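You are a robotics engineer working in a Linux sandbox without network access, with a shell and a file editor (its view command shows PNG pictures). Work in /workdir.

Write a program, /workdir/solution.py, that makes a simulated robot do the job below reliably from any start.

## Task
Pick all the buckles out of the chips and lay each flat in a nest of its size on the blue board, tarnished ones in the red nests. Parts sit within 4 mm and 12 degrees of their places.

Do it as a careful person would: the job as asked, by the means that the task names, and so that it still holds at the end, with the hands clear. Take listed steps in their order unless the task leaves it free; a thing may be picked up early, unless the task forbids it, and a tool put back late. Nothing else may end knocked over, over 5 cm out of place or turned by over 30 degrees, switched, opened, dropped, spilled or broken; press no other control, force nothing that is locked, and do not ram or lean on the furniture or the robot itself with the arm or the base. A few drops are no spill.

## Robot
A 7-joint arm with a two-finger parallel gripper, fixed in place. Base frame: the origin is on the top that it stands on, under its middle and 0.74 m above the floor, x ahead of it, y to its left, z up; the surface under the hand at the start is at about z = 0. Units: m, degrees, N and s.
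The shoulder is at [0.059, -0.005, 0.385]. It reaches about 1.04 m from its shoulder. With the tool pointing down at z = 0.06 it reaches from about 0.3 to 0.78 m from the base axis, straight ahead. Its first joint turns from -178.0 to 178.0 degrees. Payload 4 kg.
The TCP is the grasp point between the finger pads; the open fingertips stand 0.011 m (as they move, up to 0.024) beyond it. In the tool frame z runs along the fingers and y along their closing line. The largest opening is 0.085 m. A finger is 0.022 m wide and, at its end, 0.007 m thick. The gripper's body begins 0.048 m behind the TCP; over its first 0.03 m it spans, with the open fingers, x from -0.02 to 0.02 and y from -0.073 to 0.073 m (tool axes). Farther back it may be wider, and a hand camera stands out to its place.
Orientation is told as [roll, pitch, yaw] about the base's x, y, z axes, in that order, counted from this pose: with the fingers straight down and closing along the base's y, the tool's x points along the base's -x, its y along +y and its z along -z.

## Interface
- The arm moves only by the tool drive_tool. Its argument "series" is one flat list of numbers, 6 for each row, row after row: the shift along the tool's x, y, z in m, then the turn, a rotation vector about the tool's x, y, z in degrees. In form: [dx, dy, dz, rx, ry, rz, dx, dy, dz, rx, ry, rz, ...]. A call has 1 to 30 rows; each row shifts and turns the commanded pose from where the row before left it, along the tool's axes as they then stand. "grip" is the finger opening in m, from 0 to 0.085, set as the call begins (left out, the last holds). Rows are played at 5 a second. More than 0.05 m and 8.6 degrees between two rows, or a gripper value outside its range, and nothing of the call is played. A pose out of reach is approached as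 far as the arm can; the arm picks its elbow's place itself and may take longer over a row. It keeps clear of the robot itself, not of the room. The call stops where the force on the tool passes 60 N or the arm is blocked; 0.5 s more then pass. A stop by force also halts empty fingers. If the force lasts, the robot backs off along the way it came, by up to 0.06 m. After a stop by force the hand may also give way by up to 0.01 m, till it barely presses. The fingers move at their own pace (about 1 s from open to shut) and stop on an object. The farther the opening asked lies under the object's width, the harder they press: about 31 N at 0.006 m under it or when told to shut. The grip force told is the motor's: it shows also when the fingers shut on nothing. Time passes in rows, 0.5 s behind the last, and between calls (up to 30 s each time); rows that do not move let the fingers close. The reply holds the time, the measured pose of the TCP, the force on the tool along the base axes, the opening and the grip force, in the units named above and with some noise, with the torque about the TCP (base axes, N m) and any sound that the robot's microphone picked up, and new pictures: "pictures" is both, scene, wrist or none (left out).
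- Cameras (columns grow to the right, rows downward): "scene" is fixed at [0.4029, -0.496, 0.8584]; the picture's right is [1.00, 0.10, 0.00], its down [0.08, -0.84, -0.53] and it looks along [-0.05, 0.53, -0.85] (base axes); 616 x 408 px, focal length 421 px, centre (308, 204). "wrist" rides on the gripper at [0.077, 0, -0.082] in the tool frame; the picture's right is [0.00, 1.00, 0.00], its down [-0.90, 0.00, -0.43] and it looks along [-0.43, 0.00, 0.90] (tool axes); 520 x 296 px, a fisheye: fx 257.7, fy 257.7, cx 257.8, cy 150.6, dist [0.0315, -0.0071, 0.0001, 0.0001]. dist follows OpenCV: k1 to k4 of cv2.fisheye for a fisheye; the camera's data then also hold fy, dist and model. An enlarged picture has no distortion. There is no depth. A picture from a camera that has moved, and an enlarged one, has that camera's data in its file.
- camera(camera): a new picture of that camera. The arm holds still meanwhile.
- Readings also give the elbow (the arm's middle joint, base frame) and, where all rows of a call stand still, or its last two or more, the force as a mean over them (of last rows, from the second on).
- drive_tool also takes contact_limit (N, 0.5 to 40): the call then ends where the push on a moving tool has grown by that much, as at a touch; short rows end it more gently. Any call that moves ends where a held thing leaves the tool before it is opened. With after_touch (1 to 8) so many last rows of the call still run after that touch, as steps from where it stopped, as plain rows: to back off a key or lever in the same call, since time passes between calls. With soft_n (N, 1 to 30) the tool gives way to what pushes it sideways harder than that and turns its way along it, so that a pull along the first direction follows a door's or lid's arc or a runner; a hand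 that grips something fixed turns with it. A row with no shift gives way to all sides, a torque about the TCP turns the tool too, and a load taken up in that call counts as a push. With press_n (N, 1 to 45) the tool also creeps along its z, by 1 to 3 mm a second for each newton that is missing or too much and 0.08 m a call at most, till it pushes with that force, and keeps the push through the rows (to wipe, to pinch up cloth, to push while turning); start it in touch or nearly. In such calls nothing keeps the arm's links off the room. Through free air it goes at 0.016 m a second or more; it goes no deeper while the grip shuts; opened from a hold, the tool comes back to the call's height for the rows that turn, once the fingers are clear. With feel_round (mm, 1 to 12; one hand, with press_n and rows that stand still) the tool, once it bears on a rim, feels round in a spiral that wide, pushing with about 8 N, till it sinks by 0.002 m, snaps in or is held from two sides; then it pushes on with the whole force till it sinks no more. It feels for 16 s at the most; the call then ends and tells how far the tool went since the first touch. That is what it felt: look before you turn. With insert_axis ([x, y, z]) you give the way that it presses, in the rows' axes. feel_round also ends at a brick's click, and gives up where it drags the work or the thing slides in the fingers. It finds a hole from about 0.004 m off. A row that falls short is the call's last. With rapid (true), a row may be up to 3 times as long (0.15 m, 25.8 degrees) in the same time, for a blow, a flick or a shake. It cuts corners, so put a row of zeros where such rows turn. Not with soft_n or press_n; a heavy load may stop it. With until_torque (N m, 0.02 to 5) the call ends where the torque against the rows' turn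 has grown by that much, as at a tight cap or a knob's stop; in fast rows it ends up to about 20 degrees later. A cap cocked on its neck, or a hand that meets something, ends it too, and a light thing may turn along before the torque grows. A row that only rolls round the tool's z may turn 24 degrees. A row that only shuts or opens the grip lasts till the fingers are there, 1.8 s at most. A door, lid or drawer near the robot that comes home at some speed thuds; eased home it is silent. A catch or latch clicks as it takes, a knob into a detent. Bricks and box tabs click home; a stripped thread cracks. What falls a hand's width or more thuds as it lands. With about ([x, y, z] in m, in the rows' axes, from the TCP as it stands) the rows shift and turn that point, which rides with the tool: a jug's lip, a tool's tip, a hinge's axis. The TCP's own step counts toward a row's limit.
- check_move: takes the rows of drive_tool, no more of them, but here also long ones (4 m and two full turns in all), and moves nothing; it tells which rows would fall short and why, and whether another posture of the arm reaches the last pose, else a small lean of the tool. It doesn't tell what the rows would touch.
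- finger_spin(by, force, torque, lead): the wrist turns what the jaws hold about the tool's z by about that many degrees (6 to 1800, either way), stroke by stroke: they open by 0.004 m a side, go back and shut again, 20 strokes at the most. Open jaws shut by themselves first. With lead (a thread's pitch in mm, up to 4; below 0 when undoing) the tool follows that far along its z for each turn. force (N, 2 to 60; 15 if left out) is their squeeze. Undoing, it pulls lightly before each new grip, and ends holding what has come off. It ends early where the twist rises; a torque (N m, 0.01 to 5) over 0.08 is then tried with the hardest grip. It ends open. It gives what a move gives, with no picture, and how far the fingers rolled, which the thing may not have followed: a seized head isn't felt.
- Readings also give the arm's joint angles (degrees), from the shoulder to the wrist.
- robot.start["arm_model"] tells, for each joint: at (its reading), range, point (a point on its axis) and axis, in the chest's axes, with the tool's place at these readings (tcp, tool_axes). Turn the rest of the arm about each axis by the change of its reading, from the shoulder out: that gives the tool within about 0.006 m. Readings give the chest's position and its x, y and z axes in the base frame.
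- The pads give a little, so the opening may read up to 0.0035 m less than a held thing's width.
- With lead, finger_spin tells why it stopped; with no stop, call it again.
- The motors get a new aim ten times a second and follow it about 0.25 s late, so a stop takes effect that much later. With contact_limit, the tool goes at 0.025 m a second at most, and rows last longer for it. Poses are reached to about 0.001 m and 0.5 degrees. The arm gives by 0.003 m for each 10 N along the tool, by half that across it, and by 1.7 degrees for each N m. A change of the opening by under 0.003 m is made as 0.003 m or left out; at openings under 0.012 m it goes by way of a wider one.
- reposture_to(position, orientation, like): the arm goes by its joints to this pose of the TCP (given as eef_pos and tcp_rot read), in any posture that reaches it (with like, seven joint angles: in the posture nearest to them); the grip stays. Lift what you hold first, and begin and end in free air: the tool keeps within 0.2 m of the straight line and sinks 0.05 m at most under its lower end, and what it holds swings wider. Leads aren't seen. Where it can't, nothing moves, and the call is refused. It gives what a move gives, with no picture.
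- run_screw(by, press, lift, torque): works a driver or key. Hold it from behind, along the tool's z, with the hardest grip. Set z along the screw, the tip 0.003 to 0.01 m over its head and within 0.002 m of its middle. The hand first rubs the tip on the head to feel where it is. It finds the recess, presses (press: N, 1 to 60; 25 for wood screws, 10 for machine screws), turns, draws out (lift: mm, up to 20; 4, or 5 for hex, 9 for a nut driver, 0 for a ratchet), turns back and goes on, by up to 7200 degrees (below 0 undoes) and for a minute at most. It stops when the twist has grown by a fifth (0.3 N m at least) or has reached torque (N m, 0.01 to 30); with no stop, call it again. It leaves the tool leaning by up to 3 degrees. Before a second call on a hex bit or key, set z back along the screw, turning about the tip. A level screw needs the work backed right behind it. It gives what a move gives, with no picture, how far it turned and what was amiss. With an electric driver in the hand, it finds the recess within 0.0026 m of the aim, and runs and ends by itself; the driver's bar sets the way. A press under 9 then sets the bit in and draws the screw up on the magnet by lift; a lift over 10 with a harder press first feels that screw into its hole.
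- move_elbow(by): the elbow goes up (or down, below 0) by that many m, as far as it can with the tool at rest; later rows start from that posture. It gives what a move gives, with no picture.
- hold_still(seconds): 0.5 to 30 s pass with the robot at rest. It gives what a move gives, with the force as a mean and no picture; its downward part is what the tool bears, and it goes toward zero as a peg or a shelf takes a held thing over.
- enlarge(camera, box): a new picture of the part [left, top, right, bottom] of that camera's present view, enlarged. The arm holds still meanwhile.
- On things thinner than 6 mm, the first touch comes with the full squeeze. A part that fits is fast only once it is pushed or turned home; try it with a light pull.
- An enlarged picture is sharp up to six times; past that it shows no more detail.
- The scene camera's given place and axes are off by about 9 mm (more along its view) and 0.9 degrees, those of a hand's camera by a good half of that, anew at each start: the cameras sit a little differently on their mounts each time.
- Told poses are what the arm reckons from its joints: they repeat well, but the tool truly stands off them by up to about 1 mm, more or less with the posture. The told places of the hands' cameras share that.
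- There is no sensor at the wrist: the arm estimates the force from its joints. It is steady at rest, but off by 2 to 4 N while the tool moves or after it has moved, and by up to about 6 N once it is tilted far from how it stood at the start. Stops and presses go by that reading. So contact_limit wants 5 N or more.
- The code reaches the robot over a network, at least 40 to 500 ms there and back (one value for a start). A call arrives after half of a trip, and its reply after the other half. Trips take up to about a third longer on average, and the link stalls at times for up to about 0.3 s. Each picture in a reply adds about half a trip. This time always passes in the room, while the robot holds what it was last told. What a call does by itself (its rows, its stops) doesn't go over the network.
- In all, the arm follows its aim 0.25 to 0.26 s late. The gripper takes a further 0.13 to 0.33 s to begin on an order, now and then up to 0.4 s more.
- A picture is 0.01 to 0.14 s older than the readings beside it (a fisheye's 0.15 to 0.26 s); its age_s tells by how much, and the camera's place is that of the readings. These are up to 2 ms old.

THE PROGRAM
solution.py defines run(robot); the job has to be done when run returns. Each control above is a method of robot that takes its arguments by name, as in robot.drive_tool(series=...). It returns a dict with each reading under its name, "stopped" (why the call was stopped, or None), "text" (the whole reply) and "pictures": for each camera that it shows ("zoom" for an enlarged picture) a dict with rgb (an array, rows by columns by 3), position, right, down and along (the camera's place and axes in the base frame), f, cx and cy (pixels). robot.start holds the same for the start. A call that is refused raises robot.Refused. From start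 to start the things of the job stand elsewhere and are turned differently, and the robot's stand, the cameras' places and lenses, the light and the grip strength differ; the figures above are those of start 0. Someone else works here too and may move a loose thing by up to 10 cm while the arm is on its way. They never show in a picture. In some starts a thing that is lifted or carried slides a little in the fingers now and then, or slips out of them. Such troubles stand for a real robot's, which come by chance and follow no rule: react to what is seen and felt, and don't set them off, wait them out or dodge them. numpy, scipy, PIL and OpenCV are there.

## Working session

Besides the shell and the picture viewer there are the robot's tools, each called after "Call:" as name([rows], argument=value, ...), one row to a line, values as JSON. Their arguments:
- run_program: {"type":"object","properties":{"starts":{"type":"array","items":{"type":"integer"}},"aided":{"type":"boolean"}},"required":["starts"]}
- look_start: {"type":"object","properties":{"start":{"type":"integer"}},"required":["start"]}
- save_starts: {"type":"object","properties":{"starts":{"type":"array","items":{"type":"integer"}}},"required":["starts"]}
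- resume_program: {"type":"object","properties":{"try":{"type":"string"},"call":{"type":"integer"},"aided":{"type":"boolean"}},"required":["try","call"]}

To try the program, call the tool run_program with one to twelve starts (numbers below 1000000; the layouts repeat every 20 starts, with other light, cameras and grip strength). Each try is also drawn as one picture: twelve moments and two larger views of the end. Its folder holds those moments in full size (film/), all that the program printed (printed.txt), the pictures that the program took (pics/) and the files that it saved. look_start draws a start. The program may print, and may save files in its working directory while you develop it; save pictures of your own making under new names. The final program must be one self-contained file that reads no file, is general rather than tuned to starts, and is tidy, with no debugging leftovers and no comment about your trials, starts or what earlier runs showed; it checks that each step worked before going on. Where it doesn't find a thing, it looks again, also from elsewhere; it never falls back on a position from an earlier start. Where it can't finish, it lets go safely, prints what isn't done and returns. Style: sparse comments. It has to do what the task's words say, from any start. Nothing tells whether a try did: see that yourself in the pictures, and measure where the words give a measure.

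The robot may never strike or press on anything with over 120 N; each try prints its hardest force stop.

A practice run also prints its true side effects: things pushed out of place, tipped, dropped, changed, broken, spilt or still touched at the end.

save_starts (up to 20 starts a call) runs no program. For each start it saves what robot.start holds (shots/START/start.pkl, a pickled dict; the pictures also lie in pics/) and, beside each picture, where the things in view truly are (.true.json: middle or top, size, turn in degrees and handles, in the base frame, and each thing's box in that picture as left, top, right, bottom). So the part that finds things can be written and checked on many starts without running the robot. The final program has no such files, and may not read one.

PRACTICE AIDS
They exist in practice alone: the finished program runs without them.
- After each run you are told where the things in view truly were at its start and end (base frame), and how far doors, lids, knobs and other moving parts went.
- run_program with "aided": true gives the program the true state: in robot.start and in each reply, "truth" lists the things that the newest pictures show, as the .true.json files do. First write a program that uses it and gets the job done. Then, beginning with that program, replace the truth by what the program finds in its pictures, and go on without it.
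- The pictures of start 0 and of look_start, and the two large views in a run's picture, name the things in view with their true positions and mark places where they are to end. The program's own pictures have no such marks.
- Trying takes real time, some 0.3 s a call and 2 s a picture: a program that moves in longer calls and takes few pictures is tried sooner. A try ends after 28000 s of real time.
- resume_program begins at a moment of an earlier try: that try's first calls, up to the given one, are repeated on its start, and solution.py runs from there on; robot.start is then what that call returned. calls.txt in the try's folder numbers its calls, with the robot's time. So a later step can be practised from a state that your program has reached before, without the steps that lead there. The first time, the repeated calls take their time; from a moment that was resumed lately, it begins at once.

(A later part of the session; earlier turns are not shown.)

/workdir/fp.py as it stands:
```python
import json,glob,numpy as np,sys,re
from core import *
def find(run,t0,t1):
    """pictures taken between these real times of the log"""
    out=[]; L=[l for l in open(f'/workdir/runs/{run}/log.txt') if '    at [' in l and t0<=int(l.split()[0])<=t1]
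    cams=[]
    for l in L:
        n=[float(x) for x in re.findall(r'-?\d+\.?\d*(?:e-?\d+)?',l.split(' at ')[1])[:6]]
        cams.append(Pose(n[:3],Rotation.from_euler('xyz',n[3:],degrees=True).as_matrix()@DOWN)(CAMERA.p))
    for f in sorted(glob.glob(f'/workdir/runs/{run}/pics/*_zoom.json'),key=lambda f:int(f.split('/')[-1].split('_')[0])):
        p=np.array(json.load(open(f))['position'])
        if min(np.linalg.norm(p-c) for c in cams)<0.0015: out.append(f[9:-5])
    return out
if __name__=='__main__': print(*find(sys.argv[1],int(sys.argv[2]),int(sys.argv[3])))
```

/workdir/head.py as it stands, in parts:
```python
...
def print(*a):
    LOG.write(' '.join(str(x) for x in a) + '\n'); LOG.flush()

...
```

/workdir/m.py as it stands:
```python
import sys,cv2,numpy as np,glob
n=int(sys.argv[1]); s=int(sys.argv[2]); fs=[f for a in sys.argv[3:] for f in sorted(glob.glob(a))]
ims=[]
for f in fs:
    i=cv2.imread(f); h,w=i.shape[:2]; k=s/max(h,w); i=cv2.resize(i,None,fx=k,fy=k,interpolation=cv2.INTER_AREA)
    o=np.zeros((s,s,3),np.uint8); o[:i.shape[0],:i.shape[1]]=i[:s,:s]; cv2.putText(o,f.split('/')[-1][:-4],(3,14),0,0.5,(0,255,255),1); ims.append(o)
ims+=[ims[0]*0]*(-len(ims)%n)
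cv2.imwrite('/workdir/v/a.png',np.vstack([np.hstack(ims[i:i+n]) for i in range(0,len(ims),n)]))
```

Call:
run_program(starts=[117,109,106,104,100,101,102,103,110,113,115,116], aided=true)

```text
start 117: the program ran to its end; ended at 3151 s after 2287 calls; force stops 0; side effects: none; picture: runs/022_start117/film.png
truly, at the start (base frame, m): small buckle middle [0.474, 0.038, 0.017], turned -170.0 degrees; small buckle middle [0.425, 0.083, 0.012], turned -100.0 degrees; tarnished buckle middle [0.528, -0.015, 0.014], turned -17.0 degrees; tarnished buckle middle [0.33, 0.012, 0.016], turned 170.0 degrees; small buckle middle [0.593, -0.076, 0.017], turned -91.0 degrees; small buckle middle [0.462, -0.123, 0.012], turned 91.0 degrees; small buckle middle [0.489, -0.057, 0.017], turned 61.0 degrees; small buckle middle [0.375, 0.051, 0.017], turned 39.0 degrees; medium buckle middle [0.339, -0.098, 0.022], turned 137.0 degrees; medium buckle middle [0.468, -0.209, 0.022], turned -101.0 degrees; medium buckle middle [0.432, -0.012, 0.022], turned -68.0 degrees; medium buckle middle [0.284, -0.039, 0.022], turned -159.0 degrees; large buckle middle [0.51, -0.173, 0.023], turned 31.0 degrees; large buckle middle [0.393, -0.056, 0.023], turned 34.0 degrees; large buckle middle [0.559, -0.132, 0.023], turned 49.0 degrees; large buckle middle [0.41, -0.16, 0.023], turned 33.0 degrees
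truly, at the end (base frame, m): small buckle middle [0.071, 0.245, 0.02], turned -45.0 degrees; small buckle middle [0.431, 0.07, 0.014], turned 127.0 degrees; tarnished buckle middle [0.136, 0.107, 0.02], turned -45.0 degrees; tarnished buckle middle [0.187, 0.056, 0.02], turned -45.0 degrees; small buckle middle [0.469, -0.24, 0.013], turned 71.0 degrees; small buckle middle [0.122, 0.195, 0.02], turned -44.0 degrees; small buckle middle [0.173, 0.144, 0.02], turned -45.0 degrees; small buckle middle [0.225, 0.093, 0.02], turned -45.0 degrees; medium buckle middle [0.112, 0.286, 0.021], turned -45.0 degrees; medium buckle middle [0.163, 0.235, 0.021], turned -45.0 degrees; medium buckle middle [0.113, 0.018, 0.003], turned 164.0 degrees; large buckle middle [0.51, -0.173, 0.023], turned 31.0 degrees; large buckle middle [0.393, -0.056, 0.023], turned 34.0 degrees; large buckle middle [0.559, -0.132, 0.023], turned 49.0 degrees; large buckle middle [0.41, -0.16, 0.023], turned 33.0 degrees; leaflet middle [0.482, 0.255, 0.133], turned -43.0 degrees
TIME LIMIT

start 109: the program ran to its end; ended at 3499 s after 2514 calls; force stops 0; side effects: none; picture: runs/022_start109/film.png
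truly, at the start (base frame, m): small buckle middle [0.477, 0.04, 0.017], turned -172.0 degrees; small buckle middle [0.415, 0.091, 0.017], turned -99.0 degrees; tarnished buckle middle [0.538, -0.009, 0.015], turned -20.0 degrees; tarnished buckle middle [0.336, 0.009, 0.017], turned -163.0 degrees; small buckle middle [0.593, -0.076, 0.017], turned -91.0 degrees; small buckle middle [0.445, -0.11, 0.017], turned 112.0 degrees; small buckle middle [0.507, -0.067, 0.016], turned 70.0 degrees; small buckle middle [0.37, 0.064, 0.016], turned 44.0 degrees; medium buckle middle [0.339, -0.098, 0.022], turned 137.0 degrees; medium buckle middle [0.468, -0.209, 0.022], turned -101.0 degrees; medium buckle middle [0.432, -0.012, 0.022], turned -68.0 degrees; medium buckle middle [0.284, -0.039, 0.022], turned -159.0 degrees; large buckle middle [0.51, -0.173, 0.023], turned 31.0 degrees; large buckle middle [0.393, -0.056, 0.023], turned 34.0 degrees; large buckle middle [0.559, -0.132, 0.023], turned 49.0 degrees; large buckle middle [0.41, -0.16, 0.023], turned 33.0 degrees
truly, at the end (base frame, m): small buckle middle [0.071, 0.246, 0.02], turned -45.0 degrees; small buckle middle [0.224, 0.093, 0.02], turned -45.0 degrees; tarnished buckle middle [0.536, -0.007, 0.018], turned 53.0 degrees; tarnished buckle middle [0.188, 0.056, 0.02], turned -45.0 degrees; small buckle middle [0.496, -0.235, 0.018], turned 122.0 degrees; small buckle middle [0.173, 0.144, 0.02], turned -45.0 degrees; small buckle middle [0.122, 0.195, 0.02], turned -46.0 degrees; medium buckle middle [0.265, 0.134, 0.021], turned -45.0 degrees; medium buckle middle [0.113, 0.287, 0.021], turned -45.0 degrees; medium buckle middle [0.163, 0.236, 0.021], turned -45.0 degrees; medium buckle middle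 [0.214, 0.184, 0.021], turned -45.0 degrees; large buckle middle [0.264, 0.234, 0.021], turned -45.0 degrees; large buckle middle [0.019, 0.288, 0.003], turned -38.0 degrees; large buckle middle [0.213, 0.285, 0.021], turned -45.0 degrees; large buckle middle [0.162, 0.336, 0.021], turned -45.0 degrees
TIME LIMIT

start 106: the program ran to its end; ended at 2814 s after 2156 calls; force stops 0; side effects: spilled 3 ml or g; something was spilt; picture: runs/022_start106/film.png
truly, at the start (base frame, m): small buckle middle [0.409, 0.362, 0.017], turned -125.0 degrees; small buckle middle [0.327, 0.363, 0.017], turned -56.0 degrees; tarnished buckle middle [0.472, 0.36, 0.006], turned 17.0 degrees; tarnished buckle middle [0.321, 0.24, 0.016], turned -121.0 degrees; small buckle middle [0.587, 0.366, 0.013], turned -50.0 degrees; small buckle middle [0.482, 0.239, 0.015], turned 148.0 degrees; small buckle middle [0.506, 0.301, 0.016], turned 101.0 degrees; small buckle middle [0.334, 0.304, 0.017], turned 88.0 degrees; medium buckle middle [0.409, 0.17, 0.022], turned -178.0 degrees; medium buckle middle [0.579, 0.183, 0.022], turned -56.0 degrees; medium buckle middle [0.414, 0.297, 0.022], turned -23.0 degrees; medium buckle middle [0.328, 0.173, 0.022], turned -114.0 degrees; large buckle middle [0.583, 0.239, 0.023], turned 76.0 degrees; large buckle middle [0.418, 0.239, 0.023], turned 79.0 degrees; large buckle middle [0.589, 0.302, 0.023], turned 94.0 degrees; large buckle middle [0.503, 0.177, 0.023], turned 77.0 degrees
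truly, at the end (base frame, m): small buckle middle [0.194, 0.224, 0.02], turned 0.0 degrees; tarnished buckle middle [0.473, 0.362, 0.006], turned 17.0 degrees; tarnished buckle middle [0.194, 0.173, 0.02], turned 0.0 degrees; small buckle middle [0.593, 0.361, 0.006], turned -56.0 degrees; small buckle middle [0.479, 0.232, 0.013], turned 133.0 degrees; small buckle middle [0.503, 0.293, 0.015], turned 106.0 degrees; small buckle middle [0.651, 0.032, 0.014], turned 174.0 degrees; medium buckle middle [0.049, 0.281, 0.021], turned -1.0 degrees; medium buckle middle [0.314, 0.241, 0.018], turned -148.0 degrees; medium buckle middle [-0.023, 0.282, 0.021], turned 0.0 degrees; medium buckle middle [0.12, 0.022, 0.003], turned 171.0 degrees; large buckle middle [0.583, 0.239, 0.023], turned 76.0 degrees; large buckle middle [0.417, 0.239, 0.023], turned 79.0 degrees; large buckle middle [0.588, 0.297, 0.023], turned 94.0 degrees; large buckle middle [0.503, 0.177, 0.023], turned 77.0 degrees
TIME LIMIT

start 104: the program ran to its end; ended at 3160 s after 2398 calls; force stops 0; side effects: none; picture: runs/022_start104/film.png
truly, at the start (base frame, m): small buckle middle [0.476, 0.111, 0.017], turned -168.0 degrees; small buckle middle [0.414, 0.164, 0.017], turned -101.0 degrees; tarnished buckle middle [0.526, 0.057, 0.013], turned -48.0 degrees; tarnished buckle middle [0.332, 0.071, 0.017], turned -161.0 degrees; small buckle middle [0.593, -0.005, 0.017], turned -91.0 degrees; small buckle middle [0.466, -0.052, 0.012], turned 109.0 degrees; small buckle middle [0.498, -0.011, 0.013], turned 62.0 degrees; small buckle middle [0.363, 0.113, 0.012], turned 31.0 degrees; medium buckle middle [0.339, -0.027, 0.022], turned 137.0 degrees; medium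 buckle middle [0.468, -0.143, 0.022], turned -96.0 degrees; medium buckle middle [0.432, 0.059, 0.022], turned -68.0 degrees; medium buckle middle [0.284, 0.032, 0.022], turned -159.0 degrees; large buckle middle [0.507, -0.103, 0.023], turned 36.0 degrees; large buckle middle [0.393, 0.015, 0.023], turned 34.0 degrees; large buckle middle [0.559, -0.061, 0.023], turned 49.0 degrees; large buckle middle [0.41, -0.089, 0.023], turned 33.0 degrees
truly, at the end (base frame, m): small buckle middle [0.035, 0.28, 0.02], turned -45.0 degrees; small buckle middle [0.072, 0.316, 0.02], turned -45.0 degrees; tarnished buckle middle [0.136, 0.177, 0.02], turned -45.0 degrees; tarnished buckle middle [0.187, 0.127, 0.02], turned -46.0 degrees; small buckle middle [0.122, 0.265, 0.02], turned -45.0 degrees; small buckle middle [0.224, 0.163, 0.02], turned -45.0 degrees; small buckle middle [0.173, 0.214, 0.02], turned -45.0 degrees; small buckle middle [0.092, 0.325, 0.027], turned -86.0 degrees; medium buckle middle [0.214, 0.256, 0.021], turned -45.0 degrees; medium buckle middle [0.113, 0.357, 0.021], turned -45.0 degrees; medium buckle middle [0.163, 0.307, 0.021], turned -45.0 degrees; medium buckle middle [0.31, -0.242, 0.003], turned -14.0 degrees; large buckle middle [0.507, -0.103, 0.023], turned 36.0 degrees; large buckle middle [0.223, 0.101, 0.015], turned -86.0 degrees; large buckle middle [0.41, -0.089, 0.023], turned 33.0 degrees
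TIME LIMIT

start 100: the program ran to its end; ended at 3326 s after 2113 calls; force stops 0; side effects: none; picture: runs/022_start100/film.png
truly, at the start (base frame, m): small buckle middle [0.479, 0.031, 0.017], turned -170.0 degrees; small buckle middle [0.417, 0.096, 0.017], turned -101.0 degrees; tarnished buckle middle [0.534, -0.007, 0.013], turned -21.0 degrees; tarnished buckle middle [0.347, -0.006, 0.012], turned -168.0 degrees; small buckle middle [0.593, -0.076, 0.017], turned -91.0 degrees; small buckle middle [0.464, -0.12, 0.013], turned 125.0 degrees; small buckle middle [0.492, -0.062, 0.017], turned 69.0 degrees; small buckle middle [0.384, 0.044, 0.016], turned 47.0 degrees; medium buckle middle [0.339, -0.098, 0.022], turned 137.0 degrees; medium buckle middle [0.465, -0.212, 0.022], turned -99.0 degrees; medium buckle middle [0.432, -0.012, 0.022], turned -68.0 degrees; medium buckle middle [0.284, -0.039, 0.022], turned -159.0 degrees; large buckle middle [0.506, -0.175, 0.023], turned 33.0 degrees; large buckle middle [0.393, -0.056, 0.023], turned 34.0 degrees; large buckle middle [0.559, -0.132, 0.023], turned 49.0 degrees; large buckle middle [0.41, -0.16, 0.023], turned 33.0 degrees
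truly, at the end (base frame, m): small buckle middle [0.122, 0.195, 0.02], turned -46.0 degrees; small buckle middle [0.305, -0.001, 0.014], turned 26.0 degrees; tarnished buckle middle [0.533, -0.013, 0.018], turned 127.0 degrees; tarnished buckle middle [0.188, 0.056, 0.02], turned -45.0 degrees; small buckle middle [0.258, -0.042, 0.014], turned -83.0 degrees; small buckle middle [0.174, 0.144, 0.02], turned -45.0 degrees; small buckle middle [0.225, 0.093, 0.02], turned -45.0 degrees; medium buckle middle [0.113, 0.286, 0.021], turned -44.0 degrees; medium buckle middle [0.105, 0.068, 0.009], turned -36.0 degrees; medium buckle middle [0.164, 0.235, 0.021], turned -45.0 degrees; medium buckle middle [0.214, 0.184, 0.021], turned -45.0 degrees; large buckle middle [0.506, -0.174, 0.023], turned 29.0 degrees; large buckle middle [0.393, -0.056, 0.023], turned 34.0 degrees; large buckle middle [0.559, -0.132, 0.023], turned 49.0 degrees; large buckle middle [0.12, 0.022, 0.003], turned -81.0 degrees; leaflet middle [0.416, 0.316, 0.133], turned -43.0 degrees
TIME LIMIT

start 101: the program ran to its end; ended at 3788 s after 2238 calls; force stops 0; side effects: none; picture: runs/022_start101/film.png
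truly, at the start (base frame, m): small buckle middle [0.549, 0.035, 0.017], turned -170.0 degrees; small buckle middle [0.488, 0.096, 0.017], turned -101.0 degrees; tarnished buckle middle [0.6, -0.012, 0.012], turned -22.0 degrees; tarnished buckle middle [0.388, 0.015, 0.016], turned -160.0 degrees; small buckle middle [0.664, -0.076, 0.017], turned -91.0 degrees; small buckle middle [0.524, -0.102, 0.016], turned 121.0 degrees; small buckle middle [0.587, -0.081, 0.012], turned 81.0 degrees; small buckle middle [0.447, 0.047, 0.016], turned 33.0 degrees; medium buckle middle [0.409, -0.098, 0.022], turned 137.0 degrees; medium buckle middle [0.539, -0.209, 0.022], turned -101.0 degrees; medium buckle middle [0.503, -0.012, 0.022], turned -68.0 degrees; medium buckle middle [0.355, -0.039, 0.022], turned -159.0 degrees; large buckle middle [0.581, -0.173, 0.023], turned 31.0 degrees; large buckle middle [0.464, -0.056, 0.023], turned 34.0 degrees; large buckle middle [0.63, -0.132, 0.023], turned 49.0 degrees; large buckle middle [0.48, -0.16, 0.023], turned 33.0 degrees
truly, at the end (base frame, m): small buckle middle [0.244, 0.143, 0.02], turned -45.0 degrees; small buckle middle [0.056, 0.246, 0.002], turned -32.0 degrees; tarnished buckle middle [0.598, -0.007, 0.011], turned -20.0 degrees; tarnished buckle middle [0.208, 0.107, 0.02], turned -46.0 degrees; small buckle middle [0.193, 0.195, 0.02], turned -45.0 degrees; small buckle middle [0.65, -0.163, 0.015], turned -45.0 degrees; small buckle middle [0.585, -0.085, 0.012], turned 71.0 degrees; small buckle middle [0.142, 0.246, 0.02], turned -45.0 degrees; medium buckle middle [0.234, 0.236, 0.021], turned -44.0 degrees; medium buckle middle [0.336, 0.134, 0.021], turned -45.0 degrees; medium buckle middle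 [0.183, 0.286, 0.021], turned -45.0 degrees; medium buckle middle [0.284, 0.185, 0.021], turned -45.0 degrees; large buckle middle [0.184, 0.371, 0.01], turned -129.0 degrees; large buckle middle [0.334, 0.234, 0.021], turned -45.0 degrees; large buckle middle [0.232, 0.336, 0.021], turned -45.0 degrees; large buckle middle [0.284, 0.285, 0.021], turned -45.0 degrees
TIME LIMIT

start 102: the program ran to its end; ended at 3406 s after 1935 calls; force stops 0; side effects: pick medium8 is still touched; picture: runs/022_start102/film.png
truly, at the start (base frame, m): small buckle middle [0.441, 0.145, 0.017], turned -168.0 degrees; small buckle middle [0.382, 0.202, 0.017], turned -101.0 degrees; tarnished buckle middle [0.5, 0.079, 0.017], turned -23.0 degrees; tarnished buckle middle [0.309, 0.115, 0.013], turned -169.0 degrees; small buckle middle [0.551, 0.034, 0.017], turned -83.0 degrees; small buckle middle [0.409, -0.004, 0.017], turned 112.0 degrees; small buckle middle [0.456, 0.044, 0.017], turned 69.0 degrees; small buckle middle [0.336, 0.163, 0.017], turned 43.0 degrees; medium buckle middle [0.303, 0.008, 0.022], turned 137.0 degrees; medium buckle middle [0.433, -0.103, 0.022], turned -101.0 degrees; medium buckle middle [0.404, 0.09, 0.022], turned -70.0 degrees; medium buckle middle [0.249, 0.067, 0.022], turned -159.0 degrees; large buckle middle [0.475, -0.067, 0.023], turned 31.0 degrees; large buckle middle [0.358, 0.05, 0.023], turned 34.0 degrees; large buckle middle [0.524, -0.026, 0.023], turned 49.0 degrees; large buckle middle [0.374, -0.054, 0.023], turned 32.0 degrees
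truly, at the end (base frame, m): small buckle middle [0.037, 0.352, 0.02], turned -45.0 degrees; small buckle middle [0.05, 0.264, 0.02], turned -45.0 degrees; tarnished buckle middle [0.152, 0.161, 0.02], turned -45.0 degrees; tarnished buckle middle [0.101, 0.212, 0.02], turned -45.0 degrees; small buckle middle [0.415, -0.33, 0.014], turned 115.0 degrees; small buckle middle [0.357, -0.068, 0.011], turned -140.0 degrees; small buckle middle [0.087, 0.3, 0.02], turned -45.0 degrees; small buckle middle [0.0, 0.315, 0.02], turned -45.0 degrees; medium buckle middle [0.334, -0.019, 0.044], turned 137.0 degrees; medium buckle middle [0.318, 0.117, 0.016], turned -11.0 degrees; medium buckle middle [0.078, 0.393, 0.021], turned -45.0 degrees; medium buckle middle [0.439, 0.0, 0.02], turned 144.0 degrees; large buckle middle [0.475, -0.067, 0.023], turned 31.0 degrees; large buckle middle [0.358, 0.05, 0.023], turned 34.0 degrees; large buckle middle [0.524, -0.026, 0.023], turned 49.0 degrees; large buckle middle [0.375, -0.053, 0.023], turned 33.0 degrees
TIME LIMIT

start 103: the program ran to its end; ended at 3117 s after 2254 calls; force stops 0; side effects: something was spilt; picture: runs/022_start103/film.png
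truly, at the start (base frame, m): small buckle middle [0.419, 0.37, 0.014], turned -133.0 degrees; small buckle middle [0.327, 0.363, 0.017], turned -56.0 degrees; tarnished buckle middle [0.498, 0.367, 0.017], turned 27.0 degrees; tarnished buckle middle [0.311, 0.234, 0.014], turned -107.0 degrees; small buckle middle [0.568, 0.363, 0.017], turned -49.0 degrees; small buckle middle [0.492, 0.237, 0.017], turned 157.0 degrees; small buckle middle [0.492, 0.308, 0.017], turned 117.0 degrees; small buckle middle [0.332, 0.304, 0.017], turned 81.0 degrees; medium buckle middle [0.409, 0.17, 0.022], turned -178.0 degrees; medium buckle middle [0.579, 0.183, 0.022], turned -56.0 degrees; medium buckle middle [0.414, 0.297, 0.022], turned -23.0 degrees; medium buckle middle [0.329, 0.176, 0.022], turned -109.0 degrees; large buckle middle [0.583, 0.239, 0.023], turned 76.0 degrees; large buckle middle [0.418, 0.239, 0.023], turned 79.0 degrees; large buckle middle [0.589, 0.302, 0.023], turned 94.0 degrees; large buckle middle [0.503, 0.177, 0.023], turned 77.0 degrees
truly, at the end (base frame, m): small buckle middle [0.341, 0.358, 0.013], turned -64.0 degrees; tarnished buckle middle [0.194, 0.172, 0.02], turned 0.0 degrees; tarnished buckle middle [0.304, 0.239, 0.012], turned -112.0 degrees; small buckle middle [0.12, 0.225, 0.02], turned 0.0 degrees; small buckle middle [0.193, 0.224, 0.02], turned 0.0 degrees; medium buckle middle [0.121, 0.282, 0.021], turned 0.0 degrees; medium buckle middle [0.049, 0.282, 0.021], turned 1.0 degrees; medium buckle middle [-0.023, 0.282, 0.021], turned 0.0 degrees; medium buckle middle [0.1, 0.064, 0.003], turned -98.0 degrees; large buckle middle [0.583, 0.239, 0.023], turned 76.0 degrees; large buckle middle [0.418, 0.239, 0.023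], turned 79.0 degrees; large buckle middle [0.589, 0.302, 0.023], turned 94.0 degrees; large buckle middle [0.503, 0.177, 0.023], turned 77.0 degrees
TIME LIMIT

start 110: the program ran to its end; ended at 3376 s after 2405 calls; force stops 0; side effects: none; picture: runs/022_start110/film.png
truly, at the start (base frame, m): small buckle middle [0.545, 0.038, 0.017], turned -170.0 degrees; small buckle middle [0.489, 0.096, 0.017], turned -95.0 degrees; tarnished buckle middle [0.605, -0.019, 0.017], turned -31.0 degrees; tarnished buckle middle [0.406, 0.008, 0.017], turned -151.0 degrees; small buckle middle [0.682, -0.089, 0.012], turned -90.0 degrees; small buckle middle [0.532, -0.122, 0.013], turned 111.0 degrees; small buckle middle [0.573, -0.083, 0.013], turned 76.0 degrees; small buckle middle [0.444, 0.059, 0.017], turned 32.0 degrees; medium buckle middle [0.415, -0.102, 0.022], turned 129.0 degrees; medium buckle middle [0.539, -0.209, 0.022], turned -101.0 degrees; medium buckle middle [0.503, -0.011, 0.022], turned -67.0 degrees; medium buckle middle [0.355, -0.039, 0.022], turned -159.0 degrees; large buckle middle [0.581, -0.173, 0.023], turned 31.0 degrees; large buckle middle [0.464, -0.056, 0.023], turned 34.0 degrees; large buckle middle [0.63, -0.132, 0.023], turned 49.0 degrees; large buckle middle [0.48, -0.16, 0.023], turned 33.0 degrees
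truly, at the end (base frame, m): small buckle middle [0.193, 0.194, 0.02], turned -45.0 degrees; small buckle middle [0.143, 0.246, 0.02], turned -45.0 degrees; tarnished buckle middle [0.208, 0.107, 0.02], turned -45.0 degrees; tarnished buckle middle [0.348, -0.043, 0.015], turned 157.0 degrees; small buckle middle [0.106, 0.208, 0.02], turned -46.0 degrees; small buckle middle [0.244, 0.144, 0.02], turned -45.0 degrees; small buckle middle [0.156, 0.158, 0.02], turned -45.0 degrees; medium buckle middle [0.183, 0.286, 0.021], turned -45.0 degrees; medium buckle middle [0.284, 0.185, 0.021], turned -45.0 degrees; medium buckle middle [0.234, 0.235, 0.021], turned -45.0 degrees; medium buckle middle [0.335, 0.134, 0.021], turned -45.0 degrees; large buckle middle [0.386, 0.184, 0.021], turned -45.0 degrees; large buckle middle [0.232, 0.336, 0.021], turned -45.0 degrees; large buckle middle [0.283, 0.285, 0.021], turned -45.0 degrees; leaflet middle [0.561, 0.264, 0.133], turned -45.0 degrees
TIME LIMIT

start 113: the program ran to its end; ended at 3329 s after 2250 calls; force stops 0; side effects: none; picture: runs/022_start113/film.png
truly, at the start (base frame, m): small buckle middle [0.445, 0.141, 0.017], turned -168.0 degrees; small buckle middle [0.387, 0.197, 0.017], turned -100.0 degrees; tarnished buckle middle [0.504, 0.083, 0.017], turned -20.0 degrees; tarnished buckle middle [0.304, 0.119, 0.015], turned -140.0 degrees; small buckle middle [0.558, 0.03, 0.017], turned -91.0 degrees; small buckle middle [0.399, 0.015, 0.011], turned 124.0 degrees; small buckle middle [0.468, 0.039, 0.016], turned 62.0 degrees; small buckle middle [0.325, 0.174, 0.015], turned 43.0 degrees; medium buckle middle [0.303, 0.008, 0.022], turned 137.0 degrees; medium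 buckle middle [0.433, -0.103, 0.022], turned -101.0 degrees; medium buckle middle [0.397, 0.095, 0.022], turned -68.0 degrees; medium buckle middle [0.249, 0.067, 0.022], turned -159.0 degrees; large buckle middle [0.475, -0.067, 0.023], turned 31.0 degrees; large buckle middle [0.358, 0.05, 0.023], turned 34.0 degrees; large buckle middle [0.524, -0.026, 0.023], turned 49.0 degrees; large buckle middle [0.374, -0.054, 0.023], turned 33.0 degrees
truly, at the end (base frame, m): small buckle middle [0.051, 0.264, 0.02], turned -45.0 degrees; small buckle middle [0.069, 0.466, 0.002], turned 135.0 degrees; tarnished buckle middle [0.152, 0.163, 0.02], turned -45.0 degrees; tarnished buckle middle [0.101, 0.213, 0.02], turned -45.0 degrees; small buckle middle [-0.001, 0.314, 0.02], turned -45.0 degrees; small buckle middle [0.166, 0.177, 0.026], turned -45.0 degrees; small buckle middle [0.36, 0.171, 0.012], turned -112.0 degrees; small buckle middle [0.036, 0.351, 0.02], turned -45.0 degrees; medium buckle middle [0.303, 0.008, 0.022], turned 137.0 degrees; medium buckle middle [0.176, 0.347, 0.027], turned -138.0 degrees; medium buckle middle [0.397, 0.095, 0.022], turned -68.0 degrees; medium buckle middle [0.128, 0.342, 0.021], turned -45.0 degrees; large buckle middle [0.475, -0.067, 0.023], turned 31.0 degrees; large buckle middle [0.358, 0.05, 0.023], turned 34.0 degrees; large buckle middle [0.524, -0.026, 0.023], turned 49.0 degrees; large buckle middle [0.374, -0.054, 0.023], turned 33.0 degrees
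TIME LIMIT

start 115: the program ran to its end; ended at 3463 s after 2406 calls; force stops 0; side effects: none; picture: runs/022_start115/film.png
truly, at the start (base frame, m): small buckle middle [0.412, -0.209, 0.017], turned 145.0 degrees; small buckle middle [0.413, -0.127, 0.017], turned -146.0 degrees; tarnished buckle middle [0.41, -0.298, 0.017], turned -68.0 degrees; tarnished buckle middle [0.294, -0.131, 0.017], turned 169.0 degrees; small buckle middle [0.416, -0.373, 0.017], turned -136.0 degrees; small buckle middle [0.287, -0.292, 0.017], turned 67.0 degrees; small buckle middle [0.343, -0.312, 0.012], turned 31.0 degrees; small buckle middle [0.361, -0.128, 0.017], turned 0.0 degrees; medium buckle middle [0.22, -0.209, 0.022], turned 92.0 degrees; medium buckle middle [0.233, -0.379, 0.022], turned -146.0 degrees; medium buckle middle [0.347, -0.214, 0.022], turned -113.0 degrees; medium buckle middle [0.223, -0.128, 0.022], turned 156.0 degrees; large buckle middle [0.289, -0.383, 0.023], turned -14.0 degrees; large buckle middle [0.289, -0.218, 0.023], turned -11.0 degrees; large buckle middle [0.352, -0.389, 0.023], turned 4.0 degrees; large buckle middle [0.227, -0.303, 0.023], turned -13.0 degrees
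truly, at the end (base frame, m): small buckle middle [0.253, -0.051, 0.002], turned 96.0 degrees; small buckle middle [0.222, 0.223, 0.02], turned -90.0 degrees; tarnished buckle middle [0.222, 0.008, 0.02], turned -90.0 degrees; tarnished buckle middle [0.222, 0.08, 0.02], turned -90.0 degrees; small buckle middle [0.223, 0.151, 0.02], turned -90.0 degrees; small buckle middle [0.274, 0.151, 0.02], turned -90.0 degrees; small buckle middle [0.234, -0.092, 0.011], turned 63.0 degrees; medium buckle middle [0.333, 0.006, 0.021], turned -90.0 degrees; medium buckle middle [0.331, 0.079, 0.021], turned -90.0 degrees; large buckle middle [0.402, 0.151, 0.021], turned -90.0 degrees; large buckle middle [0.217, -0.406, 0.016], turned -63.0 degrees; large buckle middle [0.402, 0.223, 0.021], turned -90.0 degrees; large buckle middle [0.403, 0.079, 0.021], turned -90.0 degrees; leaflet middle [0.573, -0.034, 0.133], turned -87.0 degrees
TIME LIMIT

start 116: the program ran to its end; ended at 3683 s after 2079 calls; force stops 0; side effects: none; picture: runs/022_start116/film.png
truly, at the start (base frame, m): small buckle middle [0.409, 0.362, 0.017], turned -125.0 degrees; small buckle middle [0.327, 0.358, 0.017], turned -54.0 degrees; tarnished buckle middle [0.498, 0.36, 0.017], turned 22.0 degrees; tarnished buckle middle [0.315, 0.234, 0.016], turned -99.0 degrees; small buckle middle [0.571, 0.365, 0.017], turned -51.0 degrees; small buckle middle [0.492, 0.237, 0.017], turned 157.0 degrees; small buckle middle [0.517, 0.295, 0.012], turned 124.0 degrees; small buckle middle [0.309, 0.302, 0.015], turned 97.0 degrees; medium buckle middle [0.409, 0.17, 0.022], turned -178.0 degrees; medium buckle middle [0.587, 0.182, 0.022], turned -52.0 degrees; medium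 buckle middle [0.414, 0.297, 0.022], turned -23.0 degrees; medium buckle middle [0.328, 0.173, 0.022], turned -114.0 degrees; large buckle middle [0.588, 0.238, 0.023], turned 80.0 degrees; large buckle middle [0.418, 0.239, 0.023], turned 79.0 degrees; large buckle middle [0.589, 0.302, 0.023], turned 94.0 degrees; large buckle middle [0.503, 0.177, 0.023], turned 77.0 degrees
truly, at the end (base frame, m): small buckle middle [-0.024, 0.224, 0.02], turned -1.0 degrees; small buckle middle [0.192, 0.224, 0.02], turned 0.0 degrees; tarnished buckle middle [0.192, 0.172, 0.02], turned 0.0 degrees; tarnished buckle middle [0.121, 0.172, 0.02], turned 0.0 degrees; small buckle middle [0.474, 0.226, 0.014], turned -69.0 degrees; small buckle middle [0.494, 0.242, 0.017], turned 153.0 degrees; small buckle middle [0.049, 0.225, 0.02], turned 0.0 degrees; small buckle middle [0.121, 0.224, 0.02], turned 0.0 degrees; medium buckle middle [0.455, 0.175, 0.015], turned -3.0 degrees; medium buckle middle [-0.023, 0.282, 0.021], turned 0.0 degrees; medium buckle middle [0.049, 0.282, 0.021], turned 0.0 degrees; medium buckle middle [0.121, 0.282, 0.021], turned 0.0 degrees; large buckle middle [0.588, 0.238, 0.023], turned 80.0 degrees; large buckle middle [0.418, 0.239, 0.023], turned 79.0 degrees; large buckle middle [0.068, 0.335, 0.026], turned 19.0 degrees; large buckle middle [0.504, 0.199, 0.018], turned 54.0 degrees
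TIME LIMIT
```

```bash
cd /workdir && cp -r src src_022 && cat > st.py <<'E'
import sys,glob,re,collections
for d in sorted(glob.glob(f'runs/{sys.argv[1]}_start*')):
    L=open(d+'/log.txt').read().splitlines(); C=collections.Counter()
    for l in L:
        if 'SETBACK' in l: C[re.sub(r'the |[\d.]+','',l.split('SETBACK ')[1])[:16].strip()]+=1
        for k in ('DRAG','INCH','STRAIGHTEN','CLEAR','HANDLE','ROUGH','  shove','take up'):
            if k in l: C[k.strip()]+=1
    op=[l for l in L if 'HANDLE' in l][-1].split()[-1]
    print(d.split('start')[1],L[-1].split()[0],'open',op,', '.join(f'{k} {v}' for k,v in sorted(C.items())))
E
python3 st.py 022
```

```text
100 3400 open 8 CLEAR 18, DRAG 6, HANDLE 71, INCH 3, ROUGH 2, STRAIGHTEN 4, buckle has to be 7, dropped on purpo 9, fingers missed 3, stopped in row : 7, take up 3
101 3401 open 5 CLEAR 8, DRAG 1, HANDLE 80, ROUGH 1, STRAIGHTEN 5, buckle has to be 1, dropped on purpo 12, fingers missed 8, stopped in row : 6, take up 4
102 3400 open 9 CLEAR 4, HANDLE 62, ROUGH 1, STRAIGHTEN 9, buckle has moved 1, dropped on purpo 8, fingers missed 1, stopped in row : 4, take up 1
103 3401 open 8 CLEAR 21, DRAG 1, HANDLE 70, STRAIGHTEN 4, buckle has moved 1, buckle has slipp 1, dropped on purpo 9, fingers missed 2, stopped in row : 1, take up 2
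104 3401 open 5 CLEAR 10, DRAG 6, HANDLE 75, INCH 4, ROUGH 2, STRAIGHTEN 5, arm fell short 1, buckle has to be 6, dropped on purpo 12, fingers missed 1, stopped in row : 6, take up 5
106 3402 open 11 CLEAR 45, DRAG 2, HANDLE 73, INCH 4, ROUGH 2, STRAIGHTEN 6, dropped on purpo 6, fingers missed 4, stopped in row : 2, take up 1
109 3400 open 3 CLEAR 4, DRAG 8, HANDLE 91, INCH 7, ROUGH 7, STRAIGHTEN 3, arm fell short 1, buckle has slipp 1, buckle has to be 8, dropped on purpo 13, fingers missed 12, shove 3, take up 3
110 3400 open 2 CLEAR 1, HANDLE 86, ROUGH 6, STRAIGHTEN 5, dropped on purpo 15, fingers missed 10, stopped in row : 2
113 3401 open 10 CLEAR 32, DRAG 1, HANDLE 74, ROUGH 4, STRAIGHTEN 3, buckle has moved 1, buckle has slipp 1, buckle has to be 1, dropped on purpo 7, fingers missed 6, stopped in row : 1, take up 5
115 3400 open 3 CLEAR 8, DRAG 10, HANDLE 82, INCH 4, ROUGH 7, STRAIGHTEN 11, buckle has to be 12, dropped on purpo 13, fingers missed 7, take up 2
116 3400 open 7 CLEAR 2, HANDLE 75, ROUGH 3, STRAIGHTEN 6, arm fell short 2, buckle has moved 2, dropped on purpo 10, fingers missed 4, stopped in row : 7, take up 1
117 3402 open 8 CLEAR 33, DRAG 1, HANDLE 78, INCH 2, ROUGH 1, STRAIGHTEN 4, buckle has to be 1, dropped on purpo 9, fingers missed 1, stopped in row : 1, take up 5
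```

```bash
cd /workdir && grep -h "SETBACK.*stopped in row" runs/022_*/log.txt | sed 's/.*SETBACK //; s/[0-9.]\+/N/g' | cut -c1-90 | sort | uniq -c; cat lh.sh lq.sh; for s in 117 106 100 103; do echo == $s; grep "DROP base" runs/022_start$s/log.txt | tr '\n' ';' | sed 's/DROP base//g'; echo; grep "CLEAR" runs/022_start$s/log.txt | awk '{$1="";print}' | sed 's/CLEAR <stray//' | cut -c1-40 | uniq -c | head -7; done
```

```text
      1 stopped in row N: the force on the tool changed by as much as was asked; the commanded pos
     36 stopped in row N: the held thing left the tool; the commanded pose is now the measured one
#!/bin/bash
# lh.sh run from to [pattern]: key events
awk -v a=${2:-0} -v b=${3:-99999} '$1+0>=a && $1+0<=b' runs/$1/log.txt | grep "${4:-SETBACK\|  place \|shove\|by nest\|KEEP\|STRAIGHT\|final drop}" | sed 's/ tilt / t /g; s/ yaw / y /g; s/  */ /g; s/tarnished/tarn/g; s/ c 0.00//g; s/ b -\?0.0[0-2]//g; s/stopped in row/row/; s/\[ /[/g; s/ \]/]/g; s/\(\.[0-9][0-9][0-9]\)[0-9]*/\1/g; s/\. / /g; s/\.\]/]/g' | cut -c1-${W:-125}
#!/bin/bash
# lq.sh run from to: compact full log
awk -v a=$2 -v b=$3 '$1+0>=a && $1+0<=b' runs/$1/log.txt | sed "s/('SHORT.*//; s/ \[[-0-9., ]*\] h / h /; s/ e \[[^]]*\]//; s/  */ /g; s/\[ /[/g; s/\(\.[0-9][0-9][0-9]\)[0-9]*/\1/g; s/stopped in row/row/; s/the force on the tool //" | { [ -z "$Q" ] && sed 's/ q \[[^]]*\]//' || sed 's/ F \[.*\] w [0-9.]* [0-9.]*//'; } | cut -c1-${W:-110}
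== 117
 292  tarnished [159. 107.  69.];1030  small [127. 259.  69.];1898  small [ 72. 260.  69.];2580  medium [152.  61.  69.];
      1   [ 476. -365. 4.] 33x8 chip False>
      1   [ 476. -367. 4.] 33x4 chip False>
      1   [ 374. -365. 4.] 12x11 chip True>
      1   [ 377. -366. 4.] 11x9 chip True>
      1   [ 386. -356. 4.] 12x10 chip True>
      1   [ 307. -247. 4.] 31x4 chip False>
      1   [ 307. -248. 4.] 30x4 chip False>
== 106
 281  tarnished [137. 246.  69.];1417  small [158. -48.  69.];2199  medium [147.  97.  69.];
      1   [644. 62. 4.] 36x6 chip False>
      1   [647. 64. 4.] 34x5 chip False>
      1   [-84. 166. 4.] 11x3 chip True>
      1   [-86. 190. 4.] 11x6 chip True>
      3   [131. 25. 4.] 45x22 chip False>
      1   [131. 25. 4.] 44x22 chip False>
      1   [131. 24. 4.] 44x22 chip False>
== 100
 336  tarnished [154.  59.  69.];1131  small [104. 258.  69.];2278  medium [148.  62.  69.];3063  large [157.  31.  69.];
      1   [ 543. -332. 4.] 13x10 chip True>
      1   [ 544. -332. 4.] 12x10 chip True>
      1   [ 504. -305. 4.] 11x10 chip True>
      1   [119. 62. 20.] 25x12 chip True>
      1   [116. 88. 4.] 27x6 chip False>
      1   [116. 70. 20.] 37x18 chip False>
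      1   [123. 86. 20.] 21x4 chip True>
== 103
 252  tarnished [155. 206.  69.];1510  small [150.  44.  69.];2305  small [151.  36.  69.];2726  medium [160.  75.  69.];
      1   [320. 11. 4.] 29x3 chip False>
      1   [322. 5. 4.] 30x4 chip False>
      1   [255. 206. 4.] 20x18 chip True>
      1   [254. 210. 4.] 18x16 chip True>
      1   [113. 71. 4.] 41x21 chip False>
      1   [114. 69. 4.] 39x20 chip False>
      1   [113. 71. 4.] 42x21 chip False>
```

```bash
cd /workdir && W=150 ./lh.sh 022_start106 2195 2420 'DROP\|seen\|SETB\|CLEAR\|STRAYS\|DRAG\|take up\|grip <\|closed\|examined\|HANDLE' | head -16; echo; W=150 ./lh.sh 022_start117 2575 2760 'DROP\|seen\|SETB\|CLEAR\|STRAYS\|DRAG\|take up\|grip <\|closed\|examined\|HANDLE' | head -14; python3 fp.py 022_start106 2199 2260
```

```text
2199 DROP base medium [147 97 69]
2202 SETBACK dropped on purpose
2209 HANDLE <medium [120.6 22.1 0.1] y -8.8 t 5.4 s 0.45> open 11
2214 seen <medium [120.1 22.7 0.1] y -10.4 t 5.9 s 0.28> 0.28 | true medi [121 22 3] y 171.0 t 180
2224 seen <medium [120.7 22.6 0.6] y -9.7 t 3.3 s 0.27 b -0.03> 0.27 | true medi [121 22 3] y 171.0 t 180
2228 STRAYS [<stray [131 25 4] 45x22 chip False>]
2240 CLEAR <stray [131 25 4] 45x22 chip False>
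2245 HANDLE <medium [120.9 22.9 2.1] y -9.0 t 6.9 s 0.45 b -0.03> open 11
2249 seen <medium [120.3 22.7 0.5] y -10.4 t 6.0 s 0.45 b -0.03> 0.45 | true medi [121 22 3] y 171.0 t 180
2255 seen <medium [120.5 22.7 0.9] y -9.9 t 3.9 s 0.26 b -0.03> 0.26 | true medi [121 22 3] y 171.0 t 180
2261 STRAYS [<stray [131 25 4] 45x22 chip False>]
2271 CLEAR <stray [131 25 4] 45x22 chip False>
2277 HANDLE <medium [120.8 22.3 0.6] y -8.9 t 7.4 s 0.60 b -0.03> open 11
2280 seen <medium [120.4 22.8 0.6] y -10.3 t 6.6 s 0.38 b -0.03> 0.38 | true medi [121 22 3] y 171.0 t 180
2286 seen <medium [120.7 22.8 1.2] y -10.3 t 5.6 s 0.22 b -0.03> 0.22 | true medi [121 22 3] y 171.0 t 180
2292 STRAYS [<stray [131 25 4] 45x22 chip False>]

2580 DROP base medium [152 61 69]
2582 SETBACK dropped on purpose
2587 HANDLE <medium [113.8 19.3 9.2] y -17.2 t 9.5 s 0.51> open 8
2592 seen <medium [112.7 18.8 -0.3] y -17.7 t 3.3 s 0.24> 0.24 | true medi [113 18 3] y 164.0 t 180
2601 seen <medium [113.1 18.6 0.7] y -17.1 t 2.0 s 0.11> 0.11 | true medi [113 18 3] y 164.0 t 180
2606 STRAYS [<stray [128 20 4] 41x14 chip False>]
2618 CLEAR <stray [128 20 4] 41x14 chip False>
2623 HANDLE <medium [114.6 23.4 13] y -15.6 t 2.2 s 0.59> open 8
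2626 seen <medium [115.4 18 3.8] y -18.4 t 53.8 s 0.26> 0.26 | true medi [113 18 3] y 164.0 t 180
2632 seen <medium [114.1 18.1 3.2] y -18.4 t 46.4 s -0.01> -0.01 | true medi [113 18 3] y 164.0 t 180
2636 STRAYS [<stray [128 20 4] 39x13 chip False>]
2644 CLEAR <stray [128 20 4] 39x13 chip False>
2650 HANDLE <medium [114.7 23.6 12.6] y -15.5 t 1.4 s 0.55> open 8
2652 seen <medium [117.8 17.6 5.1] y -20.7 t 63.0 s 0.25> 0.25 | true medi [113 18 3] y 164.0 t 180
runs/022_start106/pics/1316_zoom runs/022_start106/pics/1320_zoom runs/022_start106/pics/1326_zoom runs/022_start106/pics/1330_zoom runs/022_start106/pics/1338_zoom runs/022_start106/pics/1344_zoom runs/022_start106/pics/1348_zoom runs/022_start106/pics/1353_zoom runs/022_start106/pics/1357_zoom runs/022_start106/pics/1395_zoom runs/022_start106/pics/1413_zoom runs/022_start106/pics/1419_zoom runs/022_start106/pics/1477_zoom runs/022_start106/pics/1486_zoom runs/022_start106/pics/1491_zoom runs/022_start106/pics/1567_zoom runs/022_start106/pics/1572_zoom runs/022_start106/pics/1644_zoom runs/022_start106/pics/1726_zoom runs/022_start106/pics/1731_zoom runs/022_start106/pics/1735_zoom runs/022_start106/pics/1906_zoom runs/022_start106/pics/1917_zoom runs/022_start106/pics/2001_zoom runs/022_start106/pics/2006_zoom runs/022_start106/pics/2028_zoom runs/022_start106/pics/2087_zoom runs/022_start106/pics/2092_zoom runs/022_start106/pics/2165_zoom runs/022_start106/pics/2184_zoom
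```

```bash
cd /workdir && P=runs/022_start106/pics; python3 m.py 4 300 $P/1320_zoom.png $P/1326_zoom.png $P/1330_zoom.png $P/1338_zoom.png
```

```text
(no output)
```

View /workdir/v/a.png

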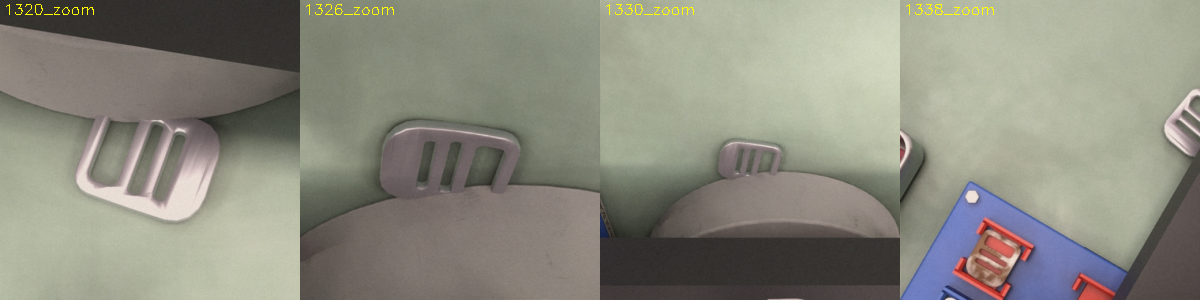

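```bash
cd /workdir && cat > dr.py <<'E'
import sys,glob,re
for d in sorted(glob.glob(f'runs/{sys.argv[1]}_start*')):
    L=open(d+'/log.txt').read().splitlines(); out=[]
    for i,l in enumerate(L):
        if 'DRAG' in l or ('has to be shifted' in l and not any('DRAG' in x for x in L[i-14:i])):
            f=lambda it:re.sub(r'[ .]+',' ',next((x for x in it if '| true' in x and ' seen ' in x),'| true ????').split('| true ')[1]).replace(' 0 tilt',' t').replace('yaw','y').replace('[ ','[')
            out.append(f"  {l.split()[0]} {' '.join(l.split()[-3:]).replace('lean','L').replace('.0','') if 'DRAG' in l else 'none'}: {f(L[i::-1])} > {f(L[i:])[5:]}")
    if out: print(d[-3:]); print('\n'.join(out))
E
python3 dr.py 022
```

```text
100
  2229 15 L 45: smal [258 -42 14 ] y -82 t 28 > [465 -212 22 ] y -99 t 0
  2328 -75 L 45: medi [465 -212 22 ] y -99 t 0 > [107 65 9 ] y -38 t 18
  2371 -75 L 62: medi [465 -212 22 ] y -99 t 0 > [107 65 9 ] y -38 t 18
  2434 none: medi [107 65 9 ] y -38 t 18 > [107 65 9 ] y -38 t 18
  2481 0 L 45: smal [258 -42 14 ] y -82 t 28 > [339 -98 22 ] y 137 t 0
  3103 -60 L 45: larg [317 -325 3 ] y 15 t 0 > [105 68 9 ] y -36 t 19
  3161 none: medi [105 68 9 ] y -36 t 19 > [120 22 3 ] y -81 t 0
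  3229 none: larg [120 22 3 ] y -81 t 0 > [105 68 9 ] y -36 t 19
  3265 none: medi [105 68 9 ] y -36 t 19 > [120 22 3 ] y -81 t 0
  3352 none: larg [120 22 3 ] y -81 t 0 > [120 22 3 ] y -81 t 0
  3384 -45 L 45: larg [120 22 3 ] y -81 t 0 > 
101
  943 75 L 0: smal [56 246 2 ] y -32 t 0 > [56 246 2 ] y -32 t 0
103
  3194 45 L 45: medi [100 65 3 ] y -98 t 0 > [100 64 3 ] y -98 t 0
104
  979 -30 L 45: smal [135 85 2 ] y -117 t 0 > [136 84 2 ] y -116 t 0
  1041 -30 L 45: smal [136 84 2 ] y -116 t 0 > [137 83 2 ] y -116 t 0
  2851 15 L 45: medi [122 61 3 ] y 138 t 180 > [124 62 3 ] y 138 t 180
  2904 45 L 45: medi [124 62 3 ] y 138 t 180 > [125 63 3 ] y 138 t 180
  2940 15 L 45: medi [125 63 3 ] y 138 t 180 > [131 64 3 ] y 138 t 180
  3020 15 L 45: medi [131 63 3 ] y 139 t 180 > [559 -61 23 ] y 49 t 0
106
  2829 30 L 45: medi [121 22 3 ] y 171 t 180 > [120 22 3 ] y 171 t 180
  2850 15 L 45: medi [121 22 3 ] y 171 t 180 > [120 22 3 ] y 171 t 180
109
  2289 -45 L 45: medi [151 6 3 ] y 144 t 0 > [152 5 3 ] y 144 t 0
  2327 -45 L 45: medi [152 5 3 ] y 144 t 0 > [154 4 3 ] y 144 t 0
  2360 -30 L 45: medi [154 4 3 ] y 144 t 0 > [154 4 3 ] y 144 t 0
  2403 -45 L 45: medi [154 4 3 ] y 144 t 0 > [156 1 3 ] y 144 t 0
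  2432 -30 L 45: medi [156 1 3 ] y 144 t 0 > [157 0 3 ] y 144 t 0
  2461 -30 L 45: medi [157 0 3 ] y 144 t 0 > [284 -39 22 ] y -159 t 0
  2883 30 L 0: larg [14 285 3 ] y -38 t 0 > [19 288 3 ] y -38 t 0
  3135 150 L 0: smal [496 -232 18 ] y 0 t 132 > [487 -235 12 ] y 14 t 155
113
  1214 60 L 0: smal [69 466 2 ] y 135 t 0 > [69 466 2 ] y 135 t 0
115
  836 0 L 45: smal [235 -49 8 ] y 116 t 21 > [248 -50 7 ] y 106 t 20
  872 0 L 45: smal [248 -50 7 ] y 106 t 20 > [253 -51 2 ] y 96 t 0
  928 none: smal [253 -51 2 ] y 96 t 0 > [253 -51 2 ] y 96 t 0
  953 none: smal [253 -51 2 ] y 96 t 0 > [253 -51 2 ] y 96 t 0
  978 none: smal [253 -51 2 ] y 96 t 0 > [253 -51 2 ] y 96 t 0
  993 none: smal [253 -51 2 ] y 96 t 0 > [416 -373 17 ] y -136 t 0
  2464 -105 L 45: larg [350 -390 23 ] y 6 t 0 > [130 -73 3 ] y 32 t 180
  2486 -105 L 45: larg [350 -390 23 ] y 6 t 0 > [130 -73 3 ] y 32 t 180
  2505 -105 L 45: larg [350 -390 23 ] y 6 t 0 > [130 -73 3 ] y 32 t 180
  2983 -60 L 45: smal [224 -91 14 ] y 55 t 141 > [227 -303 23 ] y -13 t 0
  3161 -45 L 45: smal [230 -94 14 ] y 60 t 142 > [217 -407 16 ] y -64 t 20
  3216 -45 L 45: smal [233 -92 13 ] y 63 t 149 > [217 -407 16 ] y -64 t 20
  3266 none: smal [233 -92 12 ] y 66 t 154 > [217 -407 16 ] y -64 t 20
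  3274 60 L 0: larg [217 -407 16 ] y -64 t 20 > [233 -92 12 ] y 66 t 154
  3311 -30 L 45: smal [233 -92 12 ] y 66 t 155 > [217 -406 16 ] y -62 t 20
117
  1668 75 L 0: smal [471 -257 15 ] y 80 t 29 > [425 83 12 ] y -100 t 31
```

```bash
cd /workdir && W=118 ./lq.sh 022_start109 2289 2300 | head -8; W=118 ./lq.sh 022_start104 979 990 | head -6; awk '$1>=2235 && $1<=2289' runs/022_start109/log.txt | grep -v "    at\|elbow" | cut -c1-135 | sed 's/  */ /g' | head -24
```

```text
2289 elbow 0.014 to 0.003 [-39 62 -9 132 -4 31 170] 2286.9 None
2289 DRAG [153. 6. 2.] -45 lean 45.0
2290 at [0.159 -0.000 0.047] h 346 F [1.3, -0.5, -0.3] w 0.0 29.2 
2293 at [0.16 -0.000 0.029] h 347 F [1.4, -0.3, 1.7] w 0.0 25.5 row 15: changed by as much as was asked; the commanded
2294 at [0.174 -0.014 0.029] h 347 F [0.5, -0.6, -1.1] w 0.0 28.9 
2296 at [0.173 -0.015 0.062] h 348 F [1.1, -1.4, -0.7] w 0.0 29.1 
2296 SETBACK the buckle has to be shifted first
2296 HANDLE <medium [162.3 -3.4 2.5] yaw 143.7 tilt 0.0 s 0.37 c 0.00 b -0.04> open 8
 979 DRAG [135. 84. 2.] -30 lean 45.0
 980 at [0.142 0.078 0.047] h 336 F [0.1, -2.5, -0.4] w 0.0 29.1 
 984 at [0.142 0.078 0.028] h 336 F [0.8, -3.2, 0.7] w 0.0 26.8 row 16: changed by as much as was asked; the commanded
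 987 at [0.159 0.068 0.028] h 338 F [-0.6, -2.6, -1.5] w 0.0 29.5 
 988 at [0.159 0.069 0.061] h 338 F [0.5, -1.5, -2.0] w 0.0 29.7 
 988 SETBACK the buckle has to be shifted first
2236 held <medium [340.2 -98.4 57.9] yaw 137.4 tilt 0.5 s 0.64 c 0.00 b -0.00> was 0.27 change [ 0.1 -0.6 0.2] [ 0.8 3.3 -0.1] | t
2241 DROP base medium [149. 52. 69.]
2242 SETBACK dropped on purpose
2248 HANDLE <medium [151.9 6.8 2.5] yaw 144.4 tilt 2.5 s 0.79 c 0.00 b -0.02> open 8
2253 seen <medium [151.8 6.7 2.8] yaw 144.4 tilt 1.9 s 0.72 c 0.00 b -0.04> 0.72 | true medi [151. 6. 3.] yaw 144.0 tilt 0
2259 side up 0.36 down 0.2
2263 side up 0.38 down 0.21
2266 side up 0.38 down 0.23
2269 side up 0.39 down 0.21
2269 examined <medium [152.5 6.1 3.2] yaw 143.7 tilt 0.4 s 0.37 c 0.00 b -0.04> things 0 clean True
2271 check: row 7, 8, 9, 10, 11, 12, 13, 14, 15, 16, 17, 18, 19, 20, 21 (row 7: the arm would meet the robot's body; short by 0.001
2272 check: row 10, 11, 12, 13, 14, 15, 16, 17, 18, 19, 20, 21, 22 (row 10: the arm would meet the robot's body; short by 0.001 m a
2273 check: row 28, 29, 30 (row 28: the arm would meet the robot's body; short by 0.016 m and 5.0 degrees; another posture of the a
2275 check: row 5, 6, 7, 8, 9, 10, 11, 12, 13, 14, 15, 16, 17, 18, 19, 20, 21, 22, 23, 24, 25, 26, 27, 28, 29, 30 (row 5: the arm w
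2275 INCH
2289 DRAG [153. 6. 2.] -45 lean 45.0
```

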